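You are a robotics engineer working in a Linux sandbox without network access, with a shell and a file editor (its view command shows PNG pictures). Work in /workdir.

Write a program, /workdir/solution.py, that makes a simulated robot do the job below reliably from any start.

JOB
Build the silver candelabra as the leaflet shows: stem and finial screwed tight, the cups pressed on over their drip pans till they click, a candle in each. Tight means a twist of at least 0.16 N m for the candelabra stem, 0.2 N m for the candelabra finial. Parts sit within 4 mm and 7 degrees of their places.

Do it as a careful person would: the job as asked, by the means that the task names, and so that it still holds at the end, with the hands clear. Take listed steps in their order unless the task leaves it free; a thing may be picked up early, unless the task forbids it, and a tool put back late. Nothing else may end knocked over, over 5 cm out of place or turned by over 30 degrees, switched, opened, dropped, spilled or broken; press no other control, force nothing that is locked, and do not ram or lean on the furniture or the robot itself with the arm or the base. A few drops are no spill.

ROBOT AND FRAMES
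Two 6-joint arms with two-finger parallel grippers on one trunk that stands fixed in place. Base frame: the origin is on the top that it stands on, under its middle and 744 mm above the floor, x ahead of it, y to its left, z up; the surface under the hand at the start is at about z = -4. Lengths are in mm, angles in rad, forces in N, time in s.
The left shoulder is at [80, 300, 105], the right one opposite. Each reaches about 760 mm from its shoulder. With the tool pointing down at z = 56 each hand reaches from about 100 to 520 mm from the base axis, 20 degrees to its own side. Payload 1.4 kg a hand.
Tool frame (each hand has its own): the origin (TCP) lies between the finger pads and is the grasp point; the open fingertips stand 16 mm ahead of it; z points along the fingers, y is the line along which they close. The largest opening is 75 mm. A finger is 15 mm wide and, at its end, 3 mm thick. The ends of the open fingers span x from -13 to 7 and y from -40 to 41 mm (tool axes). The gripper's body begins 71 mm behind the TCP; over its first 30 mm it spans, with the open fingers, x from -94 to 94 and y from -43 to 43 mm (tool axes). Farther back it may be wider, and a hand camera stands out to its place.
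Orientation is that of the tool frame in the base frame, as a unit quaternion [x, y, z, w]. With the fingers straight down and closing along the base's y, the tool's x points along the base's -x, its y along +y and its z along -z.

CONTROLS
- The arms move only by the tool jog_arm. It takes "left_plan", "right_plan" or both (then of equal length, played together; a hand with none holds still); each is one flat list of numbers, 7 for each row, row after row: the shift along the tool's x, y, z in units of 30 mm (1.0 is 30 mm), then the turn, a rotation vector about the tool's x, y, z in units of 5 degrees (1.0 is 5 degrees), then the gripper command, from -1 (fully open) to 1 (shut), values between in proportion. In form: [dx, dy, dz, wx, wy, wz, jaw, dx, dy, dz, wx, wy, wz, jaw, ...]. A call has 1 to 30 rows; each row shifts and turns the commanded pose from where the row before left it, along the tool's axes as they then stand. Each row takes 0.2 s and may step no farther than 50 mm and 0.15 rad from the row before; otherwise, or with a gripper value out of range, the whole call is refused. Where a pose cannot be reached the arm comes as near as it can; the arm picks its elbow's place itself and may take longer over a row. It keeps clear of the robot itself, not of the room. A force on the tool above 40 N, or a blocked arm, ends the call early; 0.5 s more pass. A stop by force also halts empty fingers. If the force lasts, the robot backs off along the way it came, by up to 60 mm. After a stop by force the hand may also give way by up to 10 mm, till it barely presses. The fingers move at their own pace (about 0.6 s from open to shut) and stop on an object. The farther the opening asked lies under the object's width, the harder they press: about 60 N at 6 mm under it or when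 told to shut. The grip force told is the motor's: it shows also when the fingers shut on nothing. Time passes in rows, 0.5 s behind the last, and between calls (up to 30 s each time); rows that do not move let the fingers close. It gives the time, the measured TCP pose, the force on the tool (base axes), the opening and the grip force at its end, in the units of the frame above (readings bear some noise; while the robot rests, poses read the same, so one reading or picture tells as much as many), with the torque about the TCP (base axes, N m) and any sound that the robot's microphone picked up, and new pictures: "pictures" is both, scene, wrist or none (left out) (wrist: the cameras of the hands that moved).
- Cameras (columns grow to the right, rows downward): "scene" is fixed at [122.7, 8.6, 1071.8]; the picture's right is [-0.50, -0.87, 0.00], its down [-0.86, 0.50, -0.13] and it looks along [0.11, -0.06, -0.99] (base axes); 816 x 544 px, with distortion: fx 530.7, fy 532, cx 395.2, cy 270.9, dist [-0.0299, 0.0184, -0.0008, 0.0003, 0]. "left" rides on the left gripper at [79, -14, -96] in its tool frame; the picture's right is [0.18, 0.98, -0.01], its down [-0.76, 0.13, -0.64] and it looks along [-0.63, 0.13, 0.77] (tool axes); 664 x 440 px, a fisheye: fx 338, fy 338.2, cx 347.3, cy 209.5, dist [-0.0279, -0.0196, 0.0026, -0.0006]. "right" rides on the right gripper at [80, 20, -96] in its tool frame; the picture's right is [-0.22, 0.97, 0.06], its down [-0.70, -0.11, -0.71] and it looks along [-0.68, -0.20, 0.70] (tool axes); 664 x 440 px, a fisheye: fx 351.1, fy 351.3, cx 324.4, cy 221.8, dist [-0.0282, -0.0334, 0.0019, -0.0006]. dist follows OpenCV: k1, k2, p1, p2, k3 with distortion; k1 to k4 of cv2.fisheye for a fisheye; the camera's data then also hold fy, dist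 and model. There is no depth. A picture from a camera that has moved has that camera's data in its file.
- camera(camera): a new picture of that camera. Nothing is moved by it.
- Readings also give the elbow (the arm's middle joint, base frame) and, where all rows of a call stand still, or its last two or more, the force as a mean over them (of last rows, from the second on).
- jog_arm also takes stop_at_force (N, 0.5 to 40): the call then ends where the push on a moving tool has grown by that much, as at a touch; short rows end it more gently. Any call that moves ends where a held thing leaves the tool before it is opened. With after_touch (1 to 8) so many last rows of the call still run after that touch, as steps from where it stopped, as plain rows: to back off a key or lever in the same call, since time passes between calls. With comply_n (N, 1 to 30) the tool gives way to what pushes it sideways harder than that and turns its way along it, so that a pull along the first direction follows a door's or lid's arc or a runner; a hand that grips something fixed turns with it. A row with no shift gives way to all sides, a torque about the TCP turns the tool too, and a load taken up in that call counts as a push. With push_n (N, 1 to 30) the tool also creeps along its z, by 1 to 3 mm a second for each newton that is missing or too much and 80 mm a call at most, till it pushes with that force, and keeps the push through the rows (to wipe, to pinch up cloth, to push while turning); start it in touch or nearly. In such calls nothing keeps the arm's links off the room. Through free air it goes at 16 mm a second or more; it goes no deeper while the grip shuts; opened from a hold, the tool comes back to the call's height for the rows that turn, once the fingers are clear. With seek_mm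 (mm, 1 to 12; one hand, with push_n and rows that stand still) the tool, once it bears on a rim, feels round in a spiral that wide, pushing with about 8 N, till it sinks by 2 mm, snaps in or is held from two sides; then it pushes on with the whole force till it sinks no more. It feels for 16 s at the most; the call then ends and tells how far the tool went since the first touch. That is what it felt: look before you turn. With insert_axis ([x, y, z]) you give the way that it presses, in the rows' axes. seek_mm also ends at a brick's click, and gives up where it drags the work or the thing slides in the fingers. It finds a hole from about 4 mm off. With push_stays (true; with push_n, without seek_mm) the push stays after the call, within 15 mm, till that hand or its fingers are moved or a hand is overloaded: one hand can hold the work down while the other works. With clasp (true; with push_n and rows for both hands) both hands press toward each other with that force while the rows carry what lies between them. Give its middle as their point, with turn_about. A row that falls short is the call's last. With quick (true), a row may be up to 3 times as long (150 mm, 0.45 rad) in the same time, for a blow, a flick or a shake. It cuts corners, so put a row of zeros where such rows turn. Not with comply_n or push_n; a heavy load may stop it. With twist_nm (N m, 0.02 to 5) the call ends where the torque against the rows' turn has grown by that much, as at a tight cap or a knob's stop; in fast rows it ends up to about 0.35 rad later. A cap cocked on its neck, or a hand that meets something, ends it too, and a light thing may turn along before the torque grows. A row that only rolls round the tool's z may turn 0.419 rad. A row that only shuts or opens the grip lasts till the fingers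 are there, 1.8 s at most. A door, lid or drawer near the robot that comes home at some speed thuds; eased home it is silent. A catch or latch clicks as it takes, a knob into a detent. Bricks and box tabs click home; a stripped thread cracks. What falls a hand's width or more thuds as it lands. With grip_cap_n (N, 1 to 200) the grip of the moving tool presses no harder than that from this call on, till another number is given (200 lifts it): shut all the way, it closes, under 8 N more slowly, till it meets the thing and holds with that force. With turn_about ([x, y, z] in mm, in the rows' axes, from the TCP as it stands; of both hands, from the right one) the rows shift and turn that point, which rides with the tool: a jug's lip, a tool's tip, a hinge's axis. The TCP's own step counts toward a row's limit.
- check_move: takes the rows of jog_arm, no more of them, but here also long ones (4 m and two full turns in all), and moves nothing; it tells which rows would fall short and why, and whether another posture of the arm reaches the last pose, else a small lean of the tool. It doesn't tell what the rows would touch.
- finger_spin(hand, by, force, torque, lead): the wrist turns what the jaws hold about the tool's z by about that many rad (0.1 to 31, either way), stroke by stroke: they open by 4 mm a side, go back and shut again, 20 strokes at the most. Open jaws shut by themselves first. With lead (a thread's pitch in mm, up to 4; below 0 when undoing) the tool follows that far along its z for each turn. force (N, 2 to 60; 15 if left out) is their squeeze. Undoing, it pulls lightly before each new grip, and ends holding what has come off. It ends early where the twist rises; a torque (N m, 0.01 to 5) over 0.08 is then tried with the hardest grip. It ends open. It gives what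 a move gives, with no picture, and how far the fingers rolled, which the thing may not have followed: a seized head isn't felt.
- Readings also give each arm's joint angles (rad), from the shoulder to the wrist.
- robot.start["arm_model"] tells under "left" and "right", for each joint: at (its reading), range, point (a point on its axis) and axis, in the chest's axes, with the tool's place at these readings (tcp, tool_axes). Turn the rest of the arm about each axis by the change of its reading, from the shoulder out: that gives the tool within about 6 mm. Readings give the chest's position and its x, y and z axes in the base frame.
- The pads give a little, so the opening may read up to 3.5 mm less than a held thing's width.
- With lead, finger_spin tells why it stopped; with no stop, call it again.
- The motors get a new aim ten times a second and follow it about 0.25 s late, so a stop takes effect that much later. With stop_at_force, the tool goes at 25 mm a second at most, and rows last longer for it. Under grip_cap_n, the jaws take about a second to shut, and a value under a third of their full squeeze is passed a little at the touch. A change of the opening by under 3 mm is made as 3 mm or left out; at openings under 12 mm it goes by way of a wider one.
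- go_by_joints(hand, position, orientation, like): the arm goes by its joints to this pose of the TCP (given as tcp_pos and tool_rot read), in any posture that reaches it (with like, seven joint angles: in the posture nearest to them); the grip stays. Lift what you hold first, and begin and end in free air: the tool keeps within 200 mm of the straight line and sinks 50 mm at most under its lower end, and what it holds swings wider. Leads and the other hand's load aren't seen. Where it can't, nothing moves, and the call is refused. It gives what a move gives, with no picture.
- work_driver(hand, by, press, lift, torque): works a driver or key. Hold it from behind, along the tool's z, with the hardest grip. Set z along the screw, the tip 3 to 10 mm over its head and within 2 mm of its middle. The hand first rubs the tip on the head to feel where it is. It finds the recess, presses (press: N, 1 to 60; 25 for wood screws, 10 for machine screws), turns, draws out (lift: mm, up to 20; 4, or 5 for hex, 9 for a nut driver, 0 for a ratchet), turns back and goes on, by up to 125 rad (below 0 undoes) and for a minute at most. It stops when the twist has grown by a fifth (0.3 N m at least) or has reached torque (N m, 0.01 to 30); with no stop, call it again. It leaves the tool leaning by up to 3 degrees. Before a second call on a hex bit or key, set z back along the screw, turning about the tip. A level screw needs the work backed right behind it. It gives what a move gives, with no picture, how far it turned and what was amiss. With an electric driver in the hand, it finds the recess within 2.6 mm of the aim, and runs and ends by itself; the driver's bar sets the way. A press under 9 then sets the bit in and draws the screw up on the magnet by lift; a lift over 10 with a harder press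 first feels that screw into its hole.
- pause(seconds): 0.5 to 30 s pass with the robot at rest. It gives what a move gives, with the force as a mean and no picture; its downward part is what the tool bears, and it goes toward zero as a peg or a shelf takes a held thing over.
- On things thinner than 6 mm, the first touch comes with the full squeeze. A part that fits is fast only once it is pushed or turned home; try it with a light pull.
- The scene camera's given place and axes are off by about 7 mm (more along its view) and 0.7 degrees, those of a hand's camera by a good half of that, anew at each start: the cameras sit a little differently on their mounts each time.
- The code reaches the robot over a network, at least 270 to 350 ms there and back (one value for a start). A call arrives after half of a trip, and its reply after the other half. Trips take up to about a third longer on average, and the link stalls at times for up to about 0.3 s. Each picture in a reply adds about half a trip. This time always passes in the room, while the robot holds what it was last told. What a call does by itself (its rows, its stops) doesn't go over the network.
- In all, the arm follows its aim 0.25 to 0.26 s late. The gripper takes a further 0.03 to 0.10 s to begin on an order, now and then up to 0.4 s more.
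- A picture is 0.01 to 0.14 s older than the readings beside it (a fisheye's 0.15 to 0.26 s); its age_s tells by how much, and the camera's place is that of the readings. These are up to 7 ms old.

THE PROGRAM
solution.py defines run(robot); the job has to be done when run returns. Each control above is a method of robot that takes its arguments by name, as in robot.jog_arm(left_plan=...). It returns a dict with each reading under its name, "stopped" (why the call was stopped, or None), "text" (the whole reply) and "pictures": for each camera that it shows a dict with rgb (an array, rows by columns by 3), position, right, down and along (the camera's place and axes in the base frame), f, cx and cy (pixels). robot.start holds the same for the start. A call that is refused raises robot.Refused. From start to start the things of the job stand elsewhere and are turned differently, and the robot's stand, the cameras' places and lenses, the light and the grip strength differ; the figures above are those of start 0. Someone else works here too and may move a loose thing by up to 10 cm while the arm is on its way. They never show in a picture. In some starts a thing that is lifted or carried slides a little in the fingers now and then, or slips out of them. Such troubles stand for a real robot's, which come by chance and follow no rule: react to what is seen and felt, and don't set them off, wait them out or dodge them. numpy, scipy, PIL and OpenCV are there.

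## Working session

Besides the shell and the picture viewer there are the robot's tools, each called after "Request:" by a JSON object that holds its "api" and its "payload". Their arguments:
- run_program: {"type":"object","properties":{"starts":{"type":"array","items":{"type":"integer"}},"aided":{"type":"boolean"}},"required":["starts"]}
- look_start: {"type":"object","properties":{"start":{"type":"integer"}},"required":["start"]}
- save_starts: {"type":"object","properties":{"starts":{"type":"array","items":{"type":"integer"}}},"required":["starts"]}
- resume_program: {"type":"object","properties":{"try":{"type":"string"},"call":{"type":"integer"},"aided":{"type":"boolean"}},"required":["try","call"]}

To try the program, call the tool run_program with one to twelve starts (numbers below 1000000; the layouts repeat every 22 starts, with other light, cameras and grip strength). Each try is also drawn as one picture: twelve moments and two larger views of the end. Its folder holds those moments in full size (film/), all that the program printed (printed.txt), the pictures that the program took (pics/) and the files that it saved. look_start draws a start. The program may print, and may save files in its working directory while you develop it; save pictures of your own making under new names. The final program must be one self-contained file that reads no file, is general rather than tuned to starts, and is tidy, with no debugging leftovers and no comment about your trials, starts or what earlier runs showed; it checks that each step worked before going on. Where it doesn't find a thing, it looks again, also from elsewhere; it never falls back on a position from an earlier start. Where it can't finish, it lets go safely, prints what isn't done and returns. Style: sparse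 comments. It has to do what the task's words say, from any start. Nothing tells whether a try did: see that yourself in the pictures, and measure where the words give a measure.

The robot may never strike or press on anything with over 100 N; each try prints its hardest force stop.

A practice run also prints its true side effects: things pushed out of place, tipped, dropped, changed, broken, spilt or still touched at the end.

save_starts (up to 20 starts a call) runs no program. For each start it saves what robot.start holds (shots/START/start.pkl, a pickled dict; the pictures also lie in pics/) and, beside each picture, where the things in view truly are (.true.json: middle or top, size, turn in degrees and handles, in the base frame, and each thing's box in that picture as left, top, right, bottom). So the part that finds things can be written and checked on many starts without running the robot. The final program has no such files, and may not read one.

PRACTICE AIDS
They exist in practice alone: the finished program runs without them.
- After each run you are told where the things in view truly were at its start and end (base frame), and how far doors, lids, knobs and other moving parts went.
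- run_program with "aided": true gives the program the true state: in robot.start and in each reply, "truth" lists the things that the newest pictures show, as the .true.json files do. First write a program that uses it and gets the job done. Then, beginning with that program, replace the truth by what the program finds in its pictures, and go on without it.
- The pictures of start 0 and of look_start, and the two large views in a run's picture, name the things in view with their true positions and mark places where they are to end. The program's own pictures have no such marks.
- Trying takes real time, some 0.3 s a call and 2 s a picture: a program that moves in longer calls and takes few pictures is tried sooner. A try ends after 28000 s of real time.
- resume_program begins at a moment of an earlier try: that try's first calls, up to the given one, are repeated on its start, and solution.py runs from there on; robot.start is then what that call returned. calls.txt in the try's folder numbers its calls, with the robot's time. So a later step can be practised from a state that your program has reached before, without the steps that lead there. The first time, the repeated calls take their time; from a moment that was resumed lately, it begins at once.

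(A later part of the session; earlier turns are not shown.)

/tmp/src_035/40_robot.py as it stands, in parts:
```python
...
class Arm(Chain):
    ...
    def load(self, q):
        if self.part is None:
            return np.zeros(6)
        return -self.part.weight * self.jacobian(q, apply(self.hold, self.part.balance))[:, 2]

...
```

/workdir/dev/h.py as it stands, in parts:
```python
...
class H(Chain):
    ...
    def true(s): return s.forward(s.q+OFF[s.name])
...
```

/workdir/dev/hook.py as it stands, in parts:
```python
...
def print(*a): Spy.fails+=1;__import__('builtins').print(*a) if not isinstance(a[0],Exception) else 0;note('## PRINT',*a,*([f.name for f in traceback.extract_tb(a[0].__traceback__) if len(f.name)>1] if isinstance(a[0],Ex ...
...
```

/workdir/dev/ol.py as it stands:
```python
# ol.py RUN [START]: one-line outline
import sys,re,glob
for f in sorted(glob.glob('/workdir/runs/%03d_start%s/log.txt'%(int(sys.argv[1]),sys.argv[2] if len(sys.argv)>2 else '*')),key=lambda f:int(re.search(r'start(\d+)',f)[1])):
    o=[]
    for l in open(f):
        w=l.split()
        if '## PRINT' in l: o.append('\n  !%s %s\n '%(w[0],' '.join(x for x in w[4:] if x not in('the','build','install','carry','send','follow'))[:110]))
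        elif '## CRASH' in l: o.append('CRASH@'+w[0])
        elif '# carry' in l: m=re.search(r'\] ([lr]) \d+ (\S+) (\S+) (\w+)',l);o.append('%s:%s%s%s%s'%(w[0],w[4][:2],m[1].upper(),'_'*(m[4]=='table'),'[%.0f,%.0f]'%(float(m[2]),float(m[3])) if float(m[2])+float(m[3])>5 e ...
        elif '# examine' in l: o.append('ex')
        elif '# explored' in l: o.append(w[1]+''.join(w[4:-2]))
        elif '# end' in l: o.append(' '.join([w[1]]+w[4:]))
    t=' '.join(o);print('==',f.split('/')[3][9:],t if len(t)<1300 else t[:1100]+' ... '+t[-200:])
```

```bash
cd /workdir; cat src/58_search.py; cat dev/hook.py | head -120; cat dev/xr.py dev/build.sh
```

```text
# ---------------------------------------------------------------- finding the parts

NEEDED = {"foot": 1, "candle": 4, "pan": 4, "hub": 1, "stem": 1, "arm": 4, "finial": 1, "cup": 4}
PLAIN = {"foot": 0.26, "candle": 0.42, "pan": 0.3, "hub": 0.18, "stem": 0.17, "arm": 0.2, "finial": 0.17, "cup": 0.18}
RESTS = {"foot": [0], "candle": [0, 90], "pan": [0, 180], "hub": [0], "stem": [0, 94], "arm": [0, 80, 100, -80, -100],
         "finial": [0, 87], "cup": [0, 77, 97, 180]}
END_FOR_END = turned(np.eye(4), about(1, np.pi), np.array([35, 0, 7]))
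LEVELS = np.array([8, 15, 23, 34, 60])
PIXEL, TILE, SLIDE = 1.25, 44, 26
SHIFTS = np.stack(np.meshgrid(*[np.arange(-22, 23, 2)] * 2, np.arange(-3, 19, 3), indexing="ij"), -1)


def lying(shape, R):
    """The pose, so turned, in which the shape touches the plane z = 0 with its middle over the origin."""
    return frame(R, -(R @ shape.centre) * [1, 1, 0] - (R[..., 2, :] @ shape.skin.T).min(-1)[..., None] * UP)


def core(kind):
    """Points well within a part's outline."""
    return SHAPES[kind].sparse * (1 if kind == "arm" else np.array([0.7, 0.7, 1]))


@functools.cache
def resting(kind):
    """The poses in which a part can rest over the origin, and the map cells that its bulk covers in each."""
    shape, poses = SHAPES[kind], []
    for angle in RESTS[kind]:
        count = 9 if kind == "hub" else int(shape.radius) if angle % 180 or kind == "arm" else 1
        R = about(2, np.arange(count) * 2 * np.pi / (36 if kind == "hub" else count)) @ about(0, angle * DEG)
        poses += list(lying(shape, R))
    bulk = core(kind)[np.linspace(0, len(shape.sparse) - 1, 40).astype(int)]
    return np.array(poses), np.round(apply(np.array(poses), bulk)[..., :2] / STEP).astype(int)


@functools.lru_cache(3000)
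def outline(kind, direction):
    shape = SHAPES[kind]
    P, T, w = shape.edges(shape.centre + 350 * unit(direction), 2)
    some = np.linspace(0, len(P) - 1, min(len(P), 90)).astype(int)
    return np.float32([P[some], P[some] + T[some]]), np.float32(w[some] / w[some].sum())


class Glimpse:
    """A view's edges around a point, sorted by direction, so that outlines can be slid over them."""

    def __init__(self, view, centre):
        self.eye, self.centre, self.half = view.eye, centre, 68 + SLIDE
        z = unit(centre - view.eye)
        x = unit(np.cross(view.pose[:3, 1], z))
        self.axes, steps = np.array([x, np.cross(z, x), z]), np.arange(-self.half, self.half + 1)[:, None] * PIXEL
        uv, flat = view.project(centre + steps * x + steps[:, None] * self.axes[1]), copy.copy(view)
        flat.rgb, flat.valid, flat.edges = sample(view.rgb, uv), sample(view.usable(), uv), None
        energy, a, b, _ = np.moveaxis(flat.tensor(), -1, 0)
        layers = []
        for angle in np.arange(8) * np.pi / 8:
            aligned = a * np.float32(np.cos(2 * angle)) + b * np.float32(np.sin(2 * angle))
            g, step = (np.maximum(energy + aligned, 0) / 2) ** 0.75, np.round([np.sin(angle), np.cos(angle)]).astype(int)
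            peak = (g >= np.roll(g, step, (0, 1))) & (g >= np.roll(g, -step, (0, 1)))
            layer = cv2.dilate(peak * np.clip(aligned / (energy + 1e-9), 0, 1) ** 3 * g / (g + 0.7), None)
            layers.append(blur(layer, 0.8) - 0.7 * blur(layer, 5))
        self.windows = np.lib.stride_tricks.sliding_window_view(np.array(layers), (2 * SLIDE + 1,) * 2, (1, 2))
        self.shifts = np.clip(self.pixels(centre + SHIFTS).round().astype(int) + SLIDE, 0, 2 * SLIDE) @ [1, 2 * SLIDE + 1]

    def pixels(self, P):
        X = (P - self.eye) @ self.axes.T
        return X[..., :2] / X[..., 2:] * (norm(self.centre - self.eye) / PIXEL)

    def support(self, kind, pose):
        """How well the part's outline meets edges, for each of the shifts."""
        ends, w = outline(kind, tuple(np.round(-7 * self.axes[2] @ pose[:3, :3])))
        at, ahead = self.pixels(apply(pose, ends))
        direction = (np.round(heading(ahead - at) * 8 / np.pi).astype(int) + 4) % 8
        u, v = np.clip(at.round().astype(int) + self.half - SLIDE, 0, 2 * (self.half - SLIDE)).T
        return (w @ self.windows[direction, v, u].reshape(len(w), -1))[self.shifts]


def guesses(views, table, maps, tiles, kinds):
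    """For each kind, likely poses with their support, best first."""
    found, reach = {kind: [] for kind in kinds}, len(SHIFTS) // 2
    windows = np.lib.stride_tricks.sliding_window_view(np.pad(maps, [(60, 60), (60, 60), (0, 0)]), SHIFTS.shape[:2], (0, 1))
    for rank, cell in enumerate(tiles):
        origin, glimpses = np.r_[from_map(cell), table], None
        for kind in kinds:
            (poses, bulk), best = resting(kind), []
            rows, cols = np.moveaxis(bulk + cell + 60 - reach, -1, 0)
            cover = windows[rows, cols, int(kind == "candle")].mean(1)
            tops = cover.max((1, 2))
            for k in np.argsort(-tops)[:min(60, (tops > 0.75).sum())]:
                glimpses = glimpses or [Glimpse(v, origin + 20 * UP) for v in best_views(views, origin + 15 * UP, 4)]
                pose = shifted(poses[k], origin)
                score = sum((g.support(kind, pose) for g in glimpses), 0 * SHIFTS[..., 0]) / (len(glimpses) + 1)
                score += 0.5 * np.minimum(cover[k, ..., None] - 0.9, 0) - rank / 4000
                best.append((score.max(), shifted(pose, SHIFTS.reshape(-1, 3)[score.argmax()])))
            found[kind] += sorted(best, key=lambda b: -b[0])[:2]
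    return {kind: sorted(found[kind], key=lambda b: -b[0]) for kind in kinds}


def peaks(image, least, count):
    """Map cells whose tiles cover the highest parts of the image."""
    image, cells, half = image.copy(), [], TILE // STEP // 2
    while len(cells) < count and image.max() > least:
        cells.append(np.array(np.unravel_index(image.argmax(), image.shape)))
        i, j = np.maximum(cells[-1], half)
        image[i - half:i + half + 1, j - half:j + half + 1] = 0
    return cells


def gaps(part, other):
    return other.shape.distance(apply(inv(other.pose) @ part.pose, part.shape.sparse))


def lustre(view, P):
    """Polished silver shows more edges than what is around it, and is bright somewhere. Under 0 it is doubtful."""
    uv, energy, light = view.project(P[None]), view.tensor()[..., 0], tones(view)[..., 0]
    busy, around = energy / (energy + norm(P[0] - view.eye) / 135), view.valid > 0
    shine = np.percentile(sample(light, uv), 97) - np.median(light[around])
    return 2.4 * (sample(busy, uv).mean() - busy[around].mean() - 0.32) + 2.5 * min(shine + 0.12, 0)


def overlap(part, others):
    """Whether the part would lie within one of the others."""
    return any(np.clip(2 - gaps(a, b), 0, 6).mean() > 0.4 for p in others for a, b in ((part, p), (p, part))
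               if norm(p.centre - part.centre) < p.shape.radius + part.shape.radius)


class Chart:
    """Views of the table, and what they agree on at each height over it."""

    def __init__(self, ground, views, bodies=()):
        self.ground, self.views, self.bodies = ground, [], bodies
        self.sums = np.zeros((len(LEVELS), *ground.top.shape, 4), np.float32)
        for view in views:
            self.add(view)

    def add(self, view):
        self.views.append(view)
        things = self.ground.things(view, self.bodies)
        for total, z in zip(self.sums, LEVELS):
            flat, w = flatten(view, things, self.ground.table + z)
            total += flat * w[..., None]

    def maps(self):
        best = 0
        for total in self.sums:
            best = np.maximum(best, total[..., :3] / (total[..., 3:] - total[..., 1:2] * np.float32([0.8, 0, 0.8]) + 0.05))
        return best

    def merit(self, part, others):
        """Fits the part to the views; from about 1 on it is plainly there."""
        near = [v.around(part.centre, part.shape.radius + 35) for v in best_views(self.views, part.centre, 5)]
        others = [p for p in others if gaps(part, p).min() < 60 or p.placed]
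        bodies = [p.body for p in others]
        part.pose, score = fit(near, *part.body, freedom(3, 7), bodies, stages=(2.0, 1.2, 0.9, 0.8), thin=2)
        P = apply(part.pose, part.shape.sparse)
        inner = apply(part.pose, core(part.kind))
        shown = [(v, inner[(sample(v.valid, v.project(inner[None]))[0] > 0) & ~concealed(P, v.eye, bodies)]) for v in near]
        counts = [len(points) for _, points in shown]
        if sum(counts) == 0:
            return 0.0
        silver = sum(len(points) * lustre(v, points) for v, points in shown if len(points)) / sum(counts)
        bonus = 0 if part.kind in ("foot", "pan", "candle") else min(silver, 0.22)
        gap = np.min([P[:, 2] - self.ground.table] + [gaps(part, p) for p in others])
        racked = part.kind in ("candle", "arm", "pan") and tilt(part.pose) < 0.3
        misfit = max(gap - 5, 0 if racked else -3 - gap, 0)
        return score / PLAIN[part.kind] * min(1, sum(counts) / len(P) / 2.4) ** 0.5 + bonus - 0.08 * misfit

    def glints(self, known, doubt):
        """Where silver may lie that is not known yet."""
        taken = footprint([p for p in known if p not in self.ground.trays + self.ground.mats], 10)
        return blur(self.maps()[..., ::2].sum(-1) / 1.8 * ~taken, 3) - doubt

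    def search(self, wanted, known, doubt, count=100):
        """Finds up to so many parts of each kind, large ones first. Also returns the near misses."""
        found, unsure, maps = [], [], self.maps()
        there = np.clip((np.dstack([maps[..., ::2].max(-1), maps[..., 1]]) - 0.14) / 0.22, 0, 1)
        for kinds in (["foot"], ["candle"], ["pan", "hub", "stem", "arm", "finial", "cup"]):
            promise = (blur(there[..., 0], 16) - 0.5 * blur(there[..., 0], 45) - doubt - footprint(known, 50) if kinds == ["foot"] else
                       blur(maps[..., 1], 2) - doubt if kinds == ["candle"] else self.glints(known + found, doubt))
            tiles = peaks(promise, 0.14, count if len(kinds) > 1 else 25)
            for kind, options in guesses(self.views, self.ground.table, there, tiles, [k for k in kinds if wanted.get(k)]).items():
                tried = []
                for k, part in enumerate(Part(kind, pose) for _, pose in options):
                    if any(norm(apply(part.pose - pose, part.shape.box)).max() < 5 for _, pose in options[:k]):
                        continue
                    sure = [p for p in known + found if p.kind in NEEDED] + [p for merit, p in tried if merit > 1.25]
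                    if len(tried) < 5 * wanted[kind] + 6 and not overlap(part, sure):
                        merit = self.merit(part, known + found)
                        if kind == "arm" and 0.6 < merit < 1.3:
                            twin = Part(kind, part.pose @ END_FOR_END)
                            merit, part = max((merit, part), (self.merit(twin, known + found), twin), key=first)
                        tried.append((merit - doubt[map_cell(part.centre)] / 2, part))
                for merit, part in sorted(tried, key=lambda t: -t[0]):
                    part.merit = merit
                    if merit > 0.7 and not overlap(part, [p for p in known + found if p.kind in NEEDED]):
                        enough = sum(p.kind == kind for p in found) == wanted[kind]
                        (found if merit > 1 and not enough else unsure).append(part)
        return found, unsure


import pickle,time,os,sys,traceback,zlib,resource
np.set_printoptions(precision=1,suppress=True,linewidth=200)
def overlay(v,bodies,n=330,others=()):
    P,T,w=visible_edges(v,bodies,[*others,*v.clutter]);A=np.vstack([apply(p,s.sparse) for s,p in bodies]);P0=(A.min(0)+A.max(0))/2
    z=unit(P0-v.eye);x=unit(np.cross(v.pose[:3,1],z));y=np.cross(z,x);Dd=norm(P0-v.eye)
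    pr=lambda Q:np.c_[Q@x,Q@y]*(Dd/(Q@z))[:,None]
    half=np.abs(pr(A-v.eye)).max()*1.15
    g=np.linspace(-half,half,n);uv=v.project(P0+g[None,:,None]*x+g[:,None,None]*y).astype(np.float32)
    im=cv2.remap(np.ascontiguousarray(v.rgb[...,::-1]),uv[...,0],uv[...,1],cv2.INTER_CUBIC)
    for a,b in zip((pr(P-v.eye)/half+1)/2*(n-1),w): cv2.circle(im,tuple(np.round(a*8).astype(int).tolist()),5,(0,0,255) if b==1 else (0,200,0),-1,cv2.LINE_AA,3)
    return im
class Spy:
    n=0;t0=time.time();truth=[];now=0;busy=0;fails=0
    def __init__(s,robot): s.r=robot;s.start=dict(robot.start);s.Refused=robot.Refused
    def __getattr__(s,name):
        def f(**k):
            t=time.time()
            try: r=getattr(s.r,name)(**k)
            except s.Refused as e: note('!! refused',name,str(e)[:140]);raise
            Spy.n+=1;Spy.busy+=time.time()-t;Spy.now=r.get('time',Spy.now)
            if r.get('pictures'): Spy.truth=r.get('truth') or []
            ex={a:b for a,b in r.items() if not a.startswith(('left_','right_','chest')) and a not in('text','time','pictures','truth','taken','arm_model') and 'joints allow' not in a and b}
            if ex: note('!!',str(ex)[:160])
            return r
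        return f
def note(*a):
    with open('log.txt','a') as f: __import__('builtins').print('%d t%.0f'%(Spy.n,Spy.now),*a,file=f)
def print(*a): Spy.fails+=1;__import__('builtins').print(*a) if not isinstance(a[0],Exception) else 0;note('## PRINT',*a,*([f.name for f in traceback.extract_tb(a[0].__traceback__) if len(f.name)>1] if isinstance(a[0],Exception) else []))
NAME={'foot':'foot','stem':'a stem','hub':'hub','finial':'finial','arm':'a arm','pan':'drip pan','cup':' cup','candle':'red candle'}
def say(kind,near):
    T=[t for t in Spy.truth if NAME[kind] in t['name']]
    if T: t=min(T,key=lambda t:norm(t['centre']-near));note('   T',t['name'],t['centre'],'yaw',t['yaw'],'tilt',t['tilt'],'d',t['centre']-near)
def state(a,tag=''): note(a.name[0],tag,a.pose()[:3,3],'lag',(a.aim-a.reading)/DEG,'F',a.force,(a.torque*100).round().astype(int),'o',a.opening)
_fit=fit
def fit(views,group,pose,free,others=(),*a,**k):
    T,s=_fit(views,group,pose,free,others,*a,**k);by=sys._getframe(1).f_code.co_name
    if by not in('merit','fit_trays','evidence','attempt'):
        g=[(group,np.eye(4))] if isinstance(group,Shape) else group;nm=[n for n in SHAPES if SHAPES[n] is g[-1][0]][0] if isinstance(group,Shape) else 'host%d'%len(g)
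        c=a[0] if a else apply(g[-1][1],g[-1][0].centre);note('  ',by,''.join(v.arm.name[0] for v in views),nm,'%.2f'%s,apply(T,c)-apply(pose,c),rotvec(T[:3,:3]@pose[:3,:3].T)/DEG)
        for v in views: cv2.imwrite('f%04d_%s_%s.jpg'%(v.n,by,nm),overlay(v,[(sh,T@o) for sh,o in g],others=others))
    return T,s
def wrapm(cls,name,before=None,after=None):
    f=getattr(cls,name)
    def g(*a,**k):
        if before: before(*a,**k)
        r=f(*a,**k)
        if after: after(r,*a,**k)
        return r
    setattr(cls,name,g)
def _looked(v,self,arm):
    v.n=Spy.n
    pickle.dump(dict(pic=dict(arm.reply['pictures'][arm.name],rgb=cv2.imencode('.png',v.rgb[...,::-1])[1]),tool=arm.pose(),mount=arm.mount,opening=arm.opening,hold=arm.hold,held=arm.part and arm.part.kind,arm=arm.name,q=arm.joints(),offset=arm.offset,q2=arm.other.joints(),o2=arm.other.opening,truth=Spy.truth,parts=[(p.kind,p.pose,p.placed) for p in self.room.parts]),open('v%04d.pkl'%Spy.n,'wb'))
wrapm(Eyes,'look',after=_looked)
_fh=Hands.find_hold
def find_hold(s,arm,views,*a):
    h=arm.hold;_fh(s,arm,views,*a);p=arm.part;o=[b.body for b in s.built()];d=difference(h,arm.hold,apply(inv(h),8*UP))
    note('   hold',''.join(v.arm.name[0] for v in views),p.kind,'%.2f'%evidence(views,*p.body,o),d[:3],d[3:]/DEG)
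    for v in views: cv2.imwrite('f%04d_hold_%s.jpg'%(v.n,p.kind),overlay(v,[p.body],others=o))
Hands.find_hold=find_hold
def save(B,pending=None):
    class P(pickle.Pickler):
        def persistent_id(s,o):
            if isinstance(o,Spy): return 'robot',
            if isinstance(o,type) and globals().get(o.__name__) is o: return 'class',o.__name__
            if isinstance(o,Shape): return next((('shape',n) for n in SHAPES if SHAPES[n] is o),('mat',(o.box[1]-2).tolist()))
            if isinstance(o,dict) and 'pictures' in o: return 'reply',{k:v for k,v in o.items() if k!='pictures'}
            if isinstance(o,np.ndarray) and o.nbytes>2e5:
                n='a%08x.npz'%zlib.crc32(o.tobytes())
                if not os.path.exists(n): np.savez_compressed(n,o)
                return 'array',n
    P(open('s%04d.pkl'%Spy.n,'wb')).dump((B,pending))
def restore(robot,path):
    class U(pickle.Unpickler):
        def persistent_load(s,p):
            k=p[0]
            return robot if k=='robot' else globals()[p[1]] if k=='class' else SHAPES[p[1]] if k=='shape' else p[1] if k=='reply' else np.load(os.path.dirname(path)+'/'+p[1])['arr_0'] if k=='array' else Shape(slab(2*p[1][0],-p[1][1],p[1][1],0,6))
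    B,pending=U(open(path,'rb')).load();B.grudges={k:np.zeros((2,len(g.cost))) for k,g in GRASPS.items()}
    return B,pending
_send=Arm.send
def send(self,aims,rest=2,**o):
    try: _send(self,aims,rest,**o)
    finally:
        with open('sends.pkl','ab') as f: pickle.dump(dict(n=Spy.n,t=Spy.now,h=self.name,aim=self.aim,read=self.reading,q=self.joints(),F=self.force,M=self.torque,o=self.opening,jaw=self.jaw,g=self.reply[self.name+'_grasp_force'],rows=len(aims),rest=rest,held=self.part and self.part.kind,by=sys._getframe(2).f_code.co_name),f)
Arm.send=send
_settle=Arm.settle
def settle(self):
    a=self.reading;_settle(self);d=(self.reading-a)/DEG
    if np.abs(d).max()>2.5: note('settle moved',d,'lag',(self.aim-self.reading)/DEG)
Arm.settle=settle
def report(self,arm,seat,t):
    if arm.part is None or seat is None: state(arm,t)
    else: p=arm.pose()@arm.hold;note('  ',t,seat.miss(p),'tilt',rotvec(seat.pose[:3,:3].T@p[:3,:3])/DEG,'F',arm.force,*(['o',arm.opening] if 'press' in t else []))
    if 'press' in t and SEE:
        v=self.look(arm);cv2.imwrite('f%04d_press.jpg'%v.n,overlay(v,[(SHAPES['cup'],seat.pose),(SHAPES['pan'],seat.pose)]))
        note('   S',*['%s%s %d'%(x['name'][-4:],np.array(x['centre']),x['tilt']) for x in Spy.truth if 'hub' in x['name'] or norm(x['centre']-seat.mouth)<60])
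Fitter.report=report
def _carry(s,part,picks,place,costs):
    t=picks+costs[...,None];a,k,j=np.unravel_index(t.argmin(),t.shape);G=GRASPS[part.kind];seat=isinstance(place,Seat)
    note('# carry',part.kind,part.centre.round(),'lr'[a],k,'%.1f %.1f'%(picks[a,k,j],costs[a,k]),'seat' if seat else 'table',(place.pose if seat else place)[:3,3].round(),'lean %.0f'%(180-tilt(G.poses[k,0])/DEG))
wrapm(Builder,'carry',_carry)
wrapm(Builder,'next_kind',save)
wrapm(Hands,'pick',after=lambda r,s,arm,part,g:(note('   picked',arm.width),say(part.kind,part.centre)))
wrapm(Fitter,'insert',lambda s,*a:(save(s,('insert',*a)),note('   insert')))
wrapm(Fitter,'gauge',after=lambda r,s,arm,*a:say(arm.part.kind,arm.part.centre))
wrapm(Fitter,'check_seat',lambda s,part,seat,v:say(part.kind,apply(seat.pose,part.shape.centre)),lambda r,s,part,seat,v:note('# seated',part.kind,seat.miss(part.pose),'%.1f'%(tilt(inv(seat.pose)@part.pose)/DEG),part.fast))
wrapm(Fitter,'drag',lambda s,p:note('# drag',p))
wrapm(Hands,'work_loose',lambda s,a:note('# work loose'))
wrapm(Builder,'look_into',after=lambda r,s,seat,v:note('   look_into',seat.kind,seat.mouth,s.room.parts[-1].kind,s.room.parts[-1].centre,s.room.parts[-1].merit))
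wrapm(Builder,'recover',lambda s,t:note('# recover'))
wrapm(Eyes,'examine',lambda s,p:note('# examine',p.kind,p.centre,'%.2f'%p.merit))
wrapm(Eyes,'peek',after=lambda r,s,p,*a:note('   peek',p,[v.n for v in r]))
wrapm(Chart,'search',after=lambda r,s,*a:note('   search',*['%s%s%.1f'%(p.kind[:3],p.centre[:2].round().astype(int),p.merit) for p in r[0] if len(r[0])<6],'|',*['%s%s%.1f'%(p.kind[:3],p.centre[:2].round().astype(int),p.merit) for p in r[1]][:5]))
wrapm(Eyes,'explore',after=lambda r,s:note('# explored',{k:v for k,v in s.missing().items() if v},'table %.1f'%s.room.table))
RESUME=STOP=SEE=None
_run=run
def run(robot):
    robot=Spy(robot)
    if STOP: wrapm(Builder,'next_kind',after=lambda r,s:STOP(r,s) and (_ for _ in ()).throw(SystemExit))
STOP=lambda k,B:Spy.fails>=7 or Spy.now>4500
cd /workdir; cat src/*.py dev/hook.py $(for f in $@; do echo dev/$f.py; done) > solution.py; python3 -c "import runpy;runpy.run_path('solution.py')"
```

```bash
cd /workdir; cat /tmp/o1 /tmp/o2 | sort -n | tail -12 | cut -c1-200; sed -n 120,160p dev/hook.py; cat dev/ev.py; cat dev/wl.py; cat dev/ed.py
```

```text
19 41s low  | miss | near
20 42s low  | miss arm[ 548. -276.] | near
21 43s low cup[ 481 -662]1.05  | miss | near pan[327 384]0.99
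22 42s low  | miss | near can[ 368 -371]0.97 pan[388 630]1.16
25 43s low cup[ 145 -317]1.06  | miss pan[ 264. -240.] | near pan[453 581]1.12
26 40s low FALSE pan[ 290 -252]1.43 | miss | near pan[353 582]1.15 pan[352 581]1.02
28 42s low cup[ 290 -386]1.11  | miss | near
30 40s low  | miss | near
33 41s low  | miss | near pan[436 439]1.01 pan[451 534]1.00 fin[ 360 -419]1.12 fin[ 357 -414]0.96
36 40s low  | miss | near pan[292 747]1.09 pan[291 743]1.01
37 43s low  | miss arm[443. 205.] | near fin[ 378 -575]1.04 fin[ 377 -575]1.04
49 44s low  | miss | near pan[237 543]1.02
    if STOP: wrapm(Builder,'next_kind',after=lambda r,s:STOP(r,s) and (_ for _ in ()).throw(SystemExit))
    if RESUME:
        B,pending=restore(robot,'/workdir/runs/'+RESUME);Spy.n=int(RESUME[-8:-4]);Builder.explore=lambda s:None;Builder.__init__=lambda s,r:s.__dict__.update(B.__dict__);_nk=Builder.next_kind
        def nk(s): Builder.next_kind=_nk;getattr(s,pending[0])(*pending[1:]);return s.next_kind()
        if pending: Builder.next_kind=nk
    try: _run(robot)
    except SystemExit: pass
    except Exception: note('## CRASH',traceback.format_exc()[-900:])
    note('# end real %.0f busy %.0f cpu %.0f mem %d'%(time.time()-Spy.t0,Spy.busy,time.process_time(),resource.getrusage(0).ru_maxrss/1000))
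# offline explore on all recorded sweeps: ev.py 0|1
exec(open('/workdir/dev/lib.py').read());exec(open('/workdir/dev/cups.py').read())
_s=Chart.search
def search(*a): R[:]=_s(*a);return R
Chart.search=search;R=[]
for r,s in WORLDS[int(sys.argv[1])::2]:
    t=time.time();H,Vs=swept(r,s);H.explore();T=truths(s);real=lambda p:any(k==p.kind and norm(p.centre[:2]-c)<26 for k,c in T)
    f=lambda p:'%s%s%.2f'%(p.kind[:3],p.centre[:2].round().astype(int),p.merit)
    print(s,'%.0fs'%(time.time()-t),'low',*[f(p) for p in R[0] if real(p) and p.merit<1.15],'FALSE'*any(not real(p) for p in R[0]),*[f(p) for p in R[0] if not real(p)],'| miss',*['%s%s'%(k,c.round()) for k,c in T if not any(k==p.kind and norm(p.centre[:2]-c)<26 for p in R[0])],'| near',*[f(p) for p in R[1] if p.merit>.95 and not real(p)],flush=True)
    pickle.dump([(p.kind,p.pose,p.merit) for p in R[0]],open(f'/workdir/dev/cal/P{s}.pkl','wb'))
def world(H,s):
    W=pickle.load(open(f'/workdir/dev/cal/W{s}.pkl','rb'));R=H.room
    R.parts=[Part(k,p) for k,p in W['parts']];R.fixtures=[Part(k,p,Shape(slab(2*b[0],-b[1],b[1],0,6)) if k=='mat' else None) for k,p,b in W['fix']]
    R.set_map(W['table'],W['heights']);H.ground=Ground.__new__(Ground);H.ground.top=W['top'];H.ground.table=W['table'];H.ground.trays=[f for f in R.fixtures if 'tray' in f.kind]
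    return H
def why(R,A,p,pose,lift,n=5):
    G=GRASPS[p.kind];C=hold_costs(R,A,p,pose,lift,roughly=True)+(G.cost*~G.proper)[:,None]
    for f in np.argsort(C.ravel())[:n]:
        k,j=np.unravel_index(f,C.shape);T=pose@G.poses[k,j];o=[]
        if C[k,j]>99: break
        for U in (T,T@BACK,shifted(T,lift*UP)):
            q=A.inverse(U)[None];fx,gap=R.fixtures,R.gap;R.fixtures=[];R.gap=gap*0+999;c={'self':R.clearance(A,q,G.opening[k],[])[0]}
            for x in R.parts+fx: c[x.kind]=min(c.get(x.kind,9),R.clearance(A,q,G.opening[k],[x])[0]+1e-3)
            R.gap=gap;c['map']=R.clearance(A,q,G.opening[k],[])[0]+1e-3;R.fixtures=fx;w=min(c,key=c.get);o.append('%s %.1f'%(w,c[w]))
        print(A.name[0],k,'%.1f tilt%.0f roll%.0f'%(C[k,j],180-tilt(T)/DEG,np.arcsin(T[2,1])/DEG),o)
def why1(R,A,p,pose,lift,k,j):
    G=GRASPS[p.kind];T=pose@G.poses[k,j];o=[]
    for U in (T,T@BACK,shifted(T,lift)):
        q=A.inverse(U)[None];fx,gap,tb=R.fixtures,R.gap,R.table;R.fixtures=[];R.gap=gap*0+999;R.table=-999;c={'self':R.clearance(A,q,G.opening[k],[])[0]};R.table=tb;c['table']=R.clearance(A,q,G.opening[k],[])[0]+1e-4
        for x in [x for x in R.parts if x is not p]+fx: c[x.kind]=min(c.get(x.kind,9),R.clearance(A,q,G.opening[k],[x])[0]+1e-3)
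        if U is T: c['itself']=R.clearance(A,q,G.opening[k],[Part(p.kind,pose)])[0]+1e-3
        R.gap=gap;c['map']=R.clearance(A,q,G.opening[k],[])[0]+1e-3;R.fixtures=fx;w=min(c,key=c.get);o.append('%s %.1f s%.1f'%(w,c[w],strain(q)[0]))
    print('    ',A.name[0],k,'tilt%.0f roll%.0f'%(180-tilt(T)/DEG,np.arcsin(T[2,1])/DEG),o,A.inverse(T))
def edit(p,*pairs):
    import glob
    p=glob.glob('/workdir/src/%s*'%p)[0] if '/' not in p else '/workdir/'+p;s=open(p).read()
    for a,b in zip(pairs[::2],pairs[1::2]):
        if isinstance(a,tuple): i=s.index(a[0]);j=s.index(a[1],i) if a[1] else len(s);s=s[:i]+b+s[j:]
        else: assert a in s,(p,a);s=s.replace(a,b)
    open(p,'w').write(s)
```

```bash
cd /workdir; python3 dev/ol.py 035 81 | cut -c1-170 | head -60; python3 - <<'E'
import json,glob
for s in (15,18):
    seen={}
    for f in glob.glob(f'/workdir/shots/{s}/pics/*.true.json'):
        d=json.load(open(f)); d=d if isinstance(d,list) else d.get('things',d)
        for t in d:
            if 'arm' in t['name'] or 'tray' in t['name'] or 'foot' in t['name']: seen[(t['name'],str(t.get('centre') or t.get('middle')))]={k:v for k,v in t.items() if k!='box'}
    for v in seen.values(): print(s,str(v)[:230])
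E
```

```text
== 81 t233{} 103:stR_ 119:stR 321:huR ex 367:fiL_ 383:fiR 519:arL ex 571:arR[10,3] 
  !592 arm sticks pick
  607:arR[10,3] 
  !625 arm sticks pick
  640:arL_ 672:arR[9,3] 
  !691 arm sticks pick
  708:arR[10,3] 
  !728 arm sticks pick
  745:arR[9,3] 
  !758 arm is gone pick take_hold
  ex 780:arR[5,3] 
  !801 arm sticks pick
  816:arR[6,3] 
  !834 arm sticks pick
  t2182 real 2735 busy 2165 cpu 322 mem 371
15 {'name': 'candelabra foot', 'centre': [368.0, -191.0, 16.0], 'size': [140.0, 140.0, 47.0], 'yaw': 140.0, 'tilt': 0, 'foot_top_z': [-8.0, 39.0]}
15 {'name': 'candelabra arm', 'centre': [235.0, 160.0, 12.0], 'size': [92.0, 22.0, 60.0], 'yaw': -179.0, 'tilt': 109, 'foot_top_z': [-12.0, 36.0]}
15 {'name': 'candelabra arm', 'centre': [212.0, 21.0, 8.0], 'size': [92.0, 22.0, 60.0], 'yaw': 107.0, 'tilt': 75, 'foot_top_z': [-10.0, 27.0]}
15 {'name': 'candelabra arm', 'centre': [439.0, 167.0, 11.0], 'size': [92.0, 22.0, 60.0], 'yaw': -166.0, 'tilt': 105, 'foot_top_z': [-12.0, 34.0]}
15 {'name': 'candelabra arm', 'centre': [435.0, 207.0, 32.0], 'size': [92.0, 22.0, 60.0], 'yaw': 6.0, 'tilt': 2, 'foot_top_z': [0.0, 63.0]}
18 {'name': 'candelabra foot', 'centre': [271.0, -206.0, 22.0], 'size': [140.0, 140.0, 47.0], 'yaw': -157.0, 'tilt': 0, 'foot_top_z': [-2.0, 45.0]}
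18 {'name': 'candelabra arm', 'centre': [169.0, -32.0, 11.0], 'size': [92.0, 22.0, 60.0], 'yaw': -132.0, 'tilt': 88, 'foot_top_z': [-4.0, 26.0]}
18 {'name': 'candelabra arm', 'centre': [327.0, 50.0, 19.0], 'size': [92.0, 22.0, 60.0], 'yaw': -75.0, 'tilt': 91, 'foot_top_z': [6.0, 32.0]}
18 {'name': 'candelabra arm', 'centre': [458.0, 104.0, 35.0], 'size': [92.0, 22.0, 60.0], 'yaw': -87.0, 'tilt': 4, 'foot_top_z': [1.0, 68.0]}
18 {'name': 'candelabra arm', 'centre': [411.0, -52.0, 15.0], 'size': [92.0, 22.0, 60.0], 'yaw': 154.0, 'tilt': 77, 'foot_top_z': [-3.0, 33.0]}
```

```bash
cd /workdir; cat dev/lib.py | cut -c1-260; cat dev/at.py | cut -c1-260; cat dev/lg.sh; cat dev/mock.py | cut -c1-220
```

```text
import sys,pickle,time,glob,os
for f in sorted(glob.glob('/workdir/src/*.py')): exec(compile(open(f).read(),f,'exec'))
np.set_printoptions(precision=2,suppress=True,linewidth=170)
_h=open('/workdir/dev/hook.py').read();exec(_h[_h.index('def overlay'):_h.index('class Spy')])
def paste(rows,out='/tmp/m.png'):
    R=[np.hstack([np.pad(i,((0,max(j.shape[0] for j in r)-i.shape[0]),(0,0),(0,0))) for i in r]) for r in rows if r]
    cv2.imwrite(out,np.vstack([np.pad(i,((0,0),(0,max(j.shape[1] for j in R)-i.shape[1]),(0,0))) for i in R]))
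def sends(run):
    o=[];f=open(sorted(glob.glob(f'/workdir/runs/{run}*/sends.pkl'))[0],'rb')
    while f.peek(1): o.append(pickle.load(f))
    return o
def loadview(path):
    d=pickle.load(open(path,'rb'));p=dict(d['pic']);p['rgb']=cv2.imdecode(p['rgb'],1)[...,::-1];v=View(p);v.d=d
    if d.get('tool') is not None:
        v.pose=d['tool']@d['mount'];v.clutter=hand_bodies(d['tool'],d['opening'])
        if 'q2' in d:
            o=Chain([h for h in SIDE if h!=d['arm']][0]);v.clutter+=hand_bodies(o.forward(d['q2']),d['o2'])+[(Balls(*arm_balls(o,d['q2'])),np.eye(4))]
    return v
def V(run,n): return loadview(glob.glob('/workdir/runs/%03d*/v%04d.pkl'%(run,n))[0])
def survey(s):
    S=pickle.load(open(f'/workdir/shots/{s}/start.pkl','rb'))
    class Rb: start=S
    H=Hands(Rb());Vs=[];T={}
    for f in sorted(glob.glob(f'/workdir/runs/02[34]_start{s}/v*.pkl')):
        v=loadview(f);v.arm=[a for a in H.arms if a.name==v.d['arm']][0];v.joints=[v.d['q'],v.d['q2']];v.openings=[v.d['opening'],v.d['o2']];Vs.append(v)
        v.clutter=robot_in(v)
        for t in v.d['truth']: T[(t['name'],tuple(np.round(np.array(t['centre'])/1)))]=t
    return H,Vs,list(T.values())
def calibrated(s):
    H,Vs,T=survey(s);z,P,A=pickle.load(open(f'/workdir/dev/cal/{s}.pkl','rb'));H.room.table=z
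    for v,p in zip(Vs,P): v.pose=p
    for a,d in zip(H.arms,A): a.offset,a.flex,a.mount,a.root=d
    for v in Vs: v.joints=[v.joints[0]+v.arm.offset,v.joints[1]+v.arm.other.offset];v.clutter=robot_in(v)
    return H,Vs,T
NAME={'foot':'candelabra foot','stem':'candelabra stem','hub':'candelabra hub','finial':'candelabra finial','arm':'candelabra arm','pan':'drip pan','cup':'candle cup','candle':'red candle'}
DEBUG=[]
exec(_h[_h.index('def restore'):_h.index('_send=Arm.send')])
def CP(run,start,n): return restore(None,glob.glob('/workdir/runs/%03d_start%d*/s%04d.pkl'%(run,start,n))[0])
# at.py RUN START x y z FROM TO [half] : crops of all views in that call range that see the point (appends rows with several argument groups split by /)
exec(open('/workdir/dev/lib.py').read())
rows=[]
for a in ' '.join(sys.argv[1:]).split('/'):
    a=[float(x) for x in a.split()];P0=np.array(a[2:5]);half=a[7] if len(a)>7 else 55;row=[];c=[]
    for f in sorted(glob.glob('/workdir/runs/%03d_start%d/v*.pkl'%tuple(a[:2]))):
        n=int(f[-8:-4])
        if a[5]<=n<=a[6]:
            v=loadview(f);uv=v.project(P0[None])[0]
            if 20<uv[0]<640 and 20<uv[1]<420 and (P0-v.eye)@v.pose[:3,2]>0: c.append((norm(P0-v.eye),n,v))
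    for _,n,v in sorted(c,key=first)[:5]:
        z=unit(P0-v.eye);x=unit(np.cross(v.pose[:3,1],z));y=np.cross(z,x);g=np.linspace(-half,half,240)
        uv=v.project(P0+g[None,:,None]*x+g[:,None,None]*y).astype(np.float32);im=cv2.remap(np.ascontiguousarray(v.rgb[...,::-1]),uv[...,0],uv[...,1],cv2.INTER_CUBIC)
        cv2.putText(im,str(n),(3,14),0,.5,(0,0,255),1);row.append(im)
    rows.append(row)
paste(rows)
# lg.sh RUN START FROM TO [grep -v pattern]
awk -v a=$3 -v b=$4 '$1>=a && $1<=b' /workdir/runs/$(printf %03d $1)_start$2*/log.txt | sed -E 's/ t[0-9]+ +/ /; s/ +/ /g; s/\[ /[/g; s/ \]/]/g; s/\.([] ])/\1/g; s/candelabra //; s/\.0,/,/g' | grep -Ev "${5:-zzz}" | cut -c1-130
# kinematic mock: python3 dev/mock.py [-v] S...
exec(open('/workdir/dev/lib.py').read());exec(open('/workdir/dev/wl.py').read())
VERB='-v' in sys.argv
class M:
    class Refused(Exception): pass
    def __init__(s):
        s.start=pickle.load(open('/workdir/shots/0/start.pkl','rb'));s.r=dict(s.start,stopped=None);s.c={h:Chain(h) for h in SIDE};s.w=0;s.strokes=0
        for h in SIDE: s.start[h+'_joint angles']=s.r[h+'_joint angles']=np.insert(PARKED,2,0)
    def jog_arm(s,**k):
        for h,c in s.c.items():
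            T=c.forward(np.delete(s.r[h+'_joint angles'],2))
            for r in np.reshape(k.get(h+'_plan',[]),(-1,7)):
                assert norm(r[:3])<=5/3 and norm(r[3:6])<=1.718,r
                T=T@frame(rotation(r[3:6]*5*DEG),r[:3]*30);s.r[h+'_opening']=37.5*(1-r[6]) or s.w;s.r['time']+=.2
            s.r[h+'_joint angles']=np.insert(c.inverse(T),2,0)
        s.r['time']+=.85;s.r['left_ft_torque']=s.r['right_ft_torque']=[0,0,.5]
        return dict(s.r,heard='')
    def go_by_joints(s,**k): s.r['time']+=1;return dict(s.r)
FRICTION*=0;SLACK*=0;FLEX*=0;STIFFNESS*=1e6
def fit(v,g,p,*a,**k): return p,.5
Eyes.look=lambda s,a:type('V',(),dict(arm=a,pose=a.pose()@a.mount,eye=(a.pose()@a.mount)[:3,3]))()
Ground.register=lambda s,v:v;Chart.merit=lambda *a:2;Eyes.explore=lambda s:None;Fitter.report=lambda *a:None
O=[]
def wrapm(cls,name,before):
    f=getattr(cls,name)
    def g(*a,**k): before(*a,**k);return f(*a,**k)
    setattr(cls,name,g)
def carry(s,part,picks,place,costs):
    if sum(o[:2]==part.kind[:2] for o in O)>11: raise Stuck('loop')
    t=picks+costs[...,None];a,k,j=np.unravel_index(t.argmin(),t.shape);G=GRASPS[part.kind];rb.w=G.width[k];seat=isinstance(place,Seat)
    if VERB: print(part.kind,part.centre,'lr'[a],k,'pick %.1f place %.1f'%(picks[a,k,j],costs[a,k]),'seat' if seat else 'table',(place.pose if seat else place)[:3,3],'lean %.0f'%(180-tilt(G.poses[k,0])/DEG),'cpu %.0f'%(t
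    if VERB and picks[a,k,j]>3.5: why1(s.room,s.arms[a],part,part.pose,lift_for(part)*UP,k,j)
    if VERB and costs[a,k]>3.5 and part.kind=='arm': why1(s.room,s.arms[a],part,*((place.pose,place.lift) if seat else (place,30*UP)),k,0)
    O.append(part.kind[:2]+'lr'[a].upper()+'^'*part.placed+('' if seat else '_')+('[%.0f,%.0f]'%(picks[a,k,j],costs[a,k]) if max(picks[a,k,j],costs[a,k])>3.5 else ''))
wrapm(Builder,'carry',carry);wrapm(Builder,'drag',lambda s,p:(O.append('drag%s'%p.round()),setattr(rb,'w',28.4)));Eyes.find_again=lambda *a:0;wrapm(Builder,'screw',lambda s,p:setattr(rb,'w',GRASPS[p.kind].width[0]))
_pd=Hands.put_down
def pd(s,a,pose):
    p=a.part;_pd(s,a,pose);low=min(apply(p.pose,p.shape.sparse),key=lambda x:x[2])
    if p not in s.room.parts: s.room.parts.append(p)
    if p.kind in('arm','pan'):
        n=np.array([0,np.sign(pose[2,1]),0]) if p.kind=='arm' else UP*np.sign(pose[2,2])
        if pose[2,:3]@n<.9:
            O.append('T%.0f'%(np.arccos(pose[2,:3]@n)/DEG));n=unit(n+.17*UP);p.pose=turned(p.pose,between(pose[:3,:3]@n,UP),low);p.pose=shifted(lying(p.shape,p.pose[:3,:3]),[*p.centre[:2],s.room.table])
Hands.put_down=pd
def rec(s,t):
    O.append('!(%s)'%t)
    if VERB: import traceback;print(*[f.name for f in traceback.extract_tb(t.__traceback__)])
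    if sum(o[0]=='!' for o in O)>3: raise Stuck('mock')
wrapm(Builder,'recover',rec)
_e=Fitter.engage
def engage(s,a,h,seat,t): _e(s,a,h,seat,t);a.follow(a.line(seat.pose@inv(a.hold)));return True
Fitter.engage=engage;Fitter.sink=lambda *a:0
_w=Fitter.watch
def watch(*a):
    h=_w(*a)
    if not h: O.append('nohelper')
    return h
Fitter.watch=watch
_g=Fitter.grip_for_turning
def gft(*a): r=_g(*a);O.append('%s%.0f'%(r[0].name[0],np.ptp(r[2])/DEG));return r
Fitter.grip_for_turning=gft
_p=Fitter.press
def pf(s,a,seat): _p(s,a,seat);O.append('p%.0f'%(180-tilt(a.pose())/DEG));return True
Fitter.press=pf
if __name__=='__main__':
  for s in [int(a) for a in sys.argv[1:] if a!='-v']:
    rb=M();B=world(Builder(rb),s);O.clear();t0=time.time()
    for p in B.room.parts:
        p.merit=2
        if p.kind=='cup' and tilt(p.pose)>1.85: p.pose=shifted(resting('cup')[0][3],[130,-60,B.room.table])
    try:
        with contextlib.redirect_stdout(sys.stdout if VERB else None): B.build()
    except Stuck as e: O.append('STUCK %s'%e)
    print(s,'cpu%.0f t%.0f'%(time.time()-t0,rb.r['time']),*O,flush=True)
```

```bash
cd /workdir; export OMP_NUM_THREADS=1; ls runs | grep -E "start(15|37|59|81|18|40|62|84)$" | tr '\n' ' '; python3 dev/at.py 35 81 443 205 25 0 600 70 / 24 18 462 104 25 0 900 70
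```

```text
024_start15 024_start18 025_start15 027_start15 032_start37 034_start59 035_start81 
```

View /tmp/m.png

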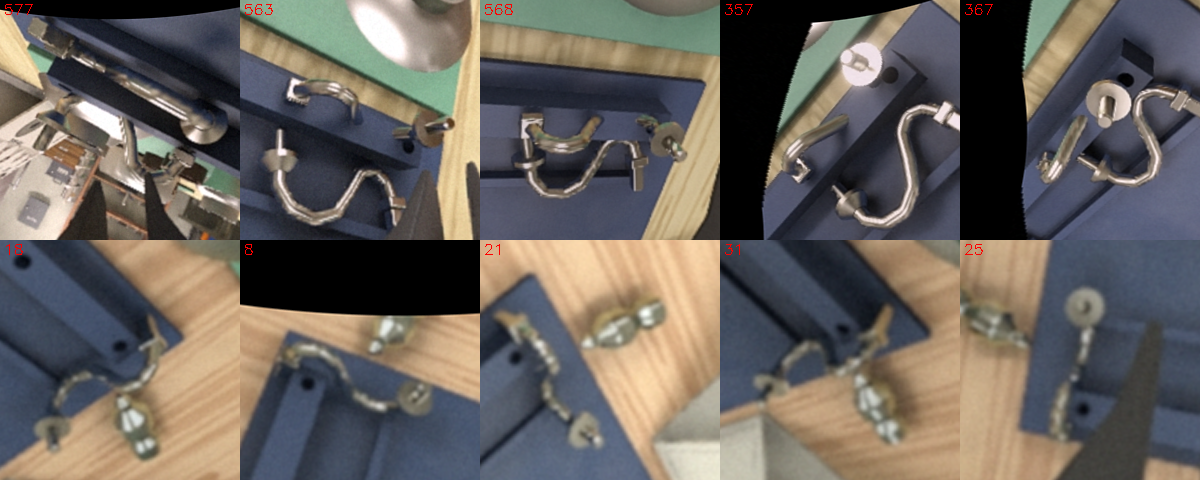

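```bash
cd /workdir; export OMP_NUM_THREADS=1; cat dev/cups.py | cut -c1-330; ls dev/cal | tr '\n' ' ' | cut -c1-900; grep -l "W{s}" dev/*.py; python3 dev/ol.py 035 86 | cut -c1-170 | head -40
```

```text
CUPS={0:[(402,-422),(244,28),(185,-119),(227,-53)],1:[(342,-149),(523,-497),(724,-594),(302,-764)],2:[(210,-469),(218,-366),(286,-400),(482,-114)],3:[(70,-98),(252,-138),(489,-462),(145,-317)],
4:[(250,-346),(314,-467),(231,-163),(150,-136)],5:[(318,-470),(265,-410),(511,-171),(481,-69)],6:[(306,-648),(245,-328),(519,-505),(289,-385)],7:[(335,-446),(576,-502),(709,-512),(499,-171)],
8:[(440,-187),(369,-543),(98,-72),(221,-227)],9:[(5,-507),(401,-668),(336,-389),(408,-429)],10:[(183,-524),(331,-516),(424,-516),(507,-390)],11:[(170,-382),(352,-220),(90,-140),(374,-405)],
12:[(290,-614),(477,-634),(177,-504),(658,-490)],13:[(504,-316),(383,-519),(263,-290),(148,-388)],14:[(295,-327),(250,55),(299,-139),(509,-222)],15:[(165,-510),(595,-444),(392,-459),(379,-577)],
16:[(327,-680),(227,-339),(102,-507),(257,-541)],17:[(103,-529),(161,-649),(506,-498),(441,-637)],18:[(113,-425),(413,-345),(490,-238),(211,-375)],19:[(350,-644),(12,-567),(480,-561),(409,-527)],
20:[(415,-457),(488,-483),(263,-747),(263,-815)],21:[(249,-290),(397,-542),(166,-239),(482,-662)]}
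WORLDS=[(23+(s>11),s) for s in range(22)]+[(32,22),(32,25),(32,26),(32,28),(32,30),(32,33),(32,36),(32,37),(34,49),(34,53),(35,66),(35,69),(35,73),(35,78),(35,81),(35,82),(35,85),(35,86)]
def truths(s):
    W=pickle.load(open(f'/workdir/dev/cal/W{s%22}.pkl','rb'))
    return [(k,apply(p,SHAPES[k].centre)[:2]) for k,p in W['parts'] if k!='cup']+[('cup',np.array(c,float)) for c in CUPS[s%22]]
def swept(r,s):
    """Builder whose sweep gives the recorded views"""
    class Rb: start=pickle.load(open(f'/workdir/shots/{s%22}/start.pkl','rb'))
    H=Builder(Rb());Vs=[]
    for f in sorted(glob.glob('/workdir/runs/%03d_start%d/v*.pkl'%(r,s))):
        if r>24 and int(f[-8:-4])>103: break
        v=loadview(f);v.arm=[a for a in H.arms if a.name==v.d['arm']][0];v.arm.mount=v.d['mount'];v.joints=[v.d['q'],v.d['q2']];v.openings=[v.d['opening'],v.d['o2']];v.clutter=robot_in(v);v.d=None;Vs.append(v)
    H.sweep=lambda:Vs;H.seek=lambda *a:None
    return H,Vs
0.pkl 1.pkl 10.pkl 11.pkl 12.pkl 13.pkl 14.pkl 15.pkl 16.pkl 17.pkl 18.pkl 19.pkl 2.pkl 20.pkl 21.pkl 3.pkl 4.pkl 5.pkl 6.pkl 7.pkl 8.pkl 9.pkl P0.pkl P1.pkl P10.pkl P11.pkl P12.pkl P13.pkl P14.pkl P15.pkl P16.pkl P17.pkl P18.pkl P19.pkl P2.pkl P20.pkl P21.pkl P22.pkl P25.pkl P26.pkl P28.pkl P3.pkl P30.pkl P33.pkl P36.pkl P37.pkl P4.pkl P49.pkl P5.pkl P53.pkl P6.pkl P66.pkl P7.pkl P8.pkl P9.pkl T0.pkl T1.pkl T10.pkl T11.pkl T12.pkl T13.pkl T14.pkl T15.pkl T16.pkl T17.pkl T18.pkl T19.pkl T2.pkl T20.pkl T21.pkl T3.pkl T4.pkl T5.pkl T6.pkl T7.pkl T8.pkl T9.pkl W0.pkl W1.pkl W10.pkl W11.pkl W12.pkl W13.pkl W14.pkl W15.pkl W16.pkl W17.pkl W18.pkl W19.pkl W2.pkl W20.pkl W21.pkl W3.pkl W4.pkl W5.pkl W6.pkl W7.pkl W8.pkl W9.pkl free0.pkl free1.pkl free10.pkl free11.pkl free12.pkl free13.pkl free14.pkl free15.pkl free16.pkl free17.pkl free18.pkl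 free19.pkl free2.pkl free20.pkl free21.pkl free3.pk
dev/ortho.py
dev/t8.py
dev/wl.py
== 86 t299{} 121:stR 475:arR_ 
  !498 stem is gone shift_foot drag take_hold
  ex 563:huR_ 582:huR ex 628:fiR 761:arR 793:arR_ 814:arR_ 840:arR ex 884:arR_[33,8] 
  !894 arm is gone pick take_hold
  ex 916:arR_[14,11] 
  !926 arm is gone pick take_hold
  ex 1111:arR_[16,1] 
  !1121 arm is gone pick take_hold
  ex 1153:arR_[16,11] 
  !1163 arm is gone pick take_hold
  ex 1193:arR_[20,1] 
  !1203 arm is gone pick take_hold
  ex 1229:arR_[8,0] 
  !1239 arm is gone pick take_hold
  t2979 real 3689 busy 3030 cpu 441 mem 373
```

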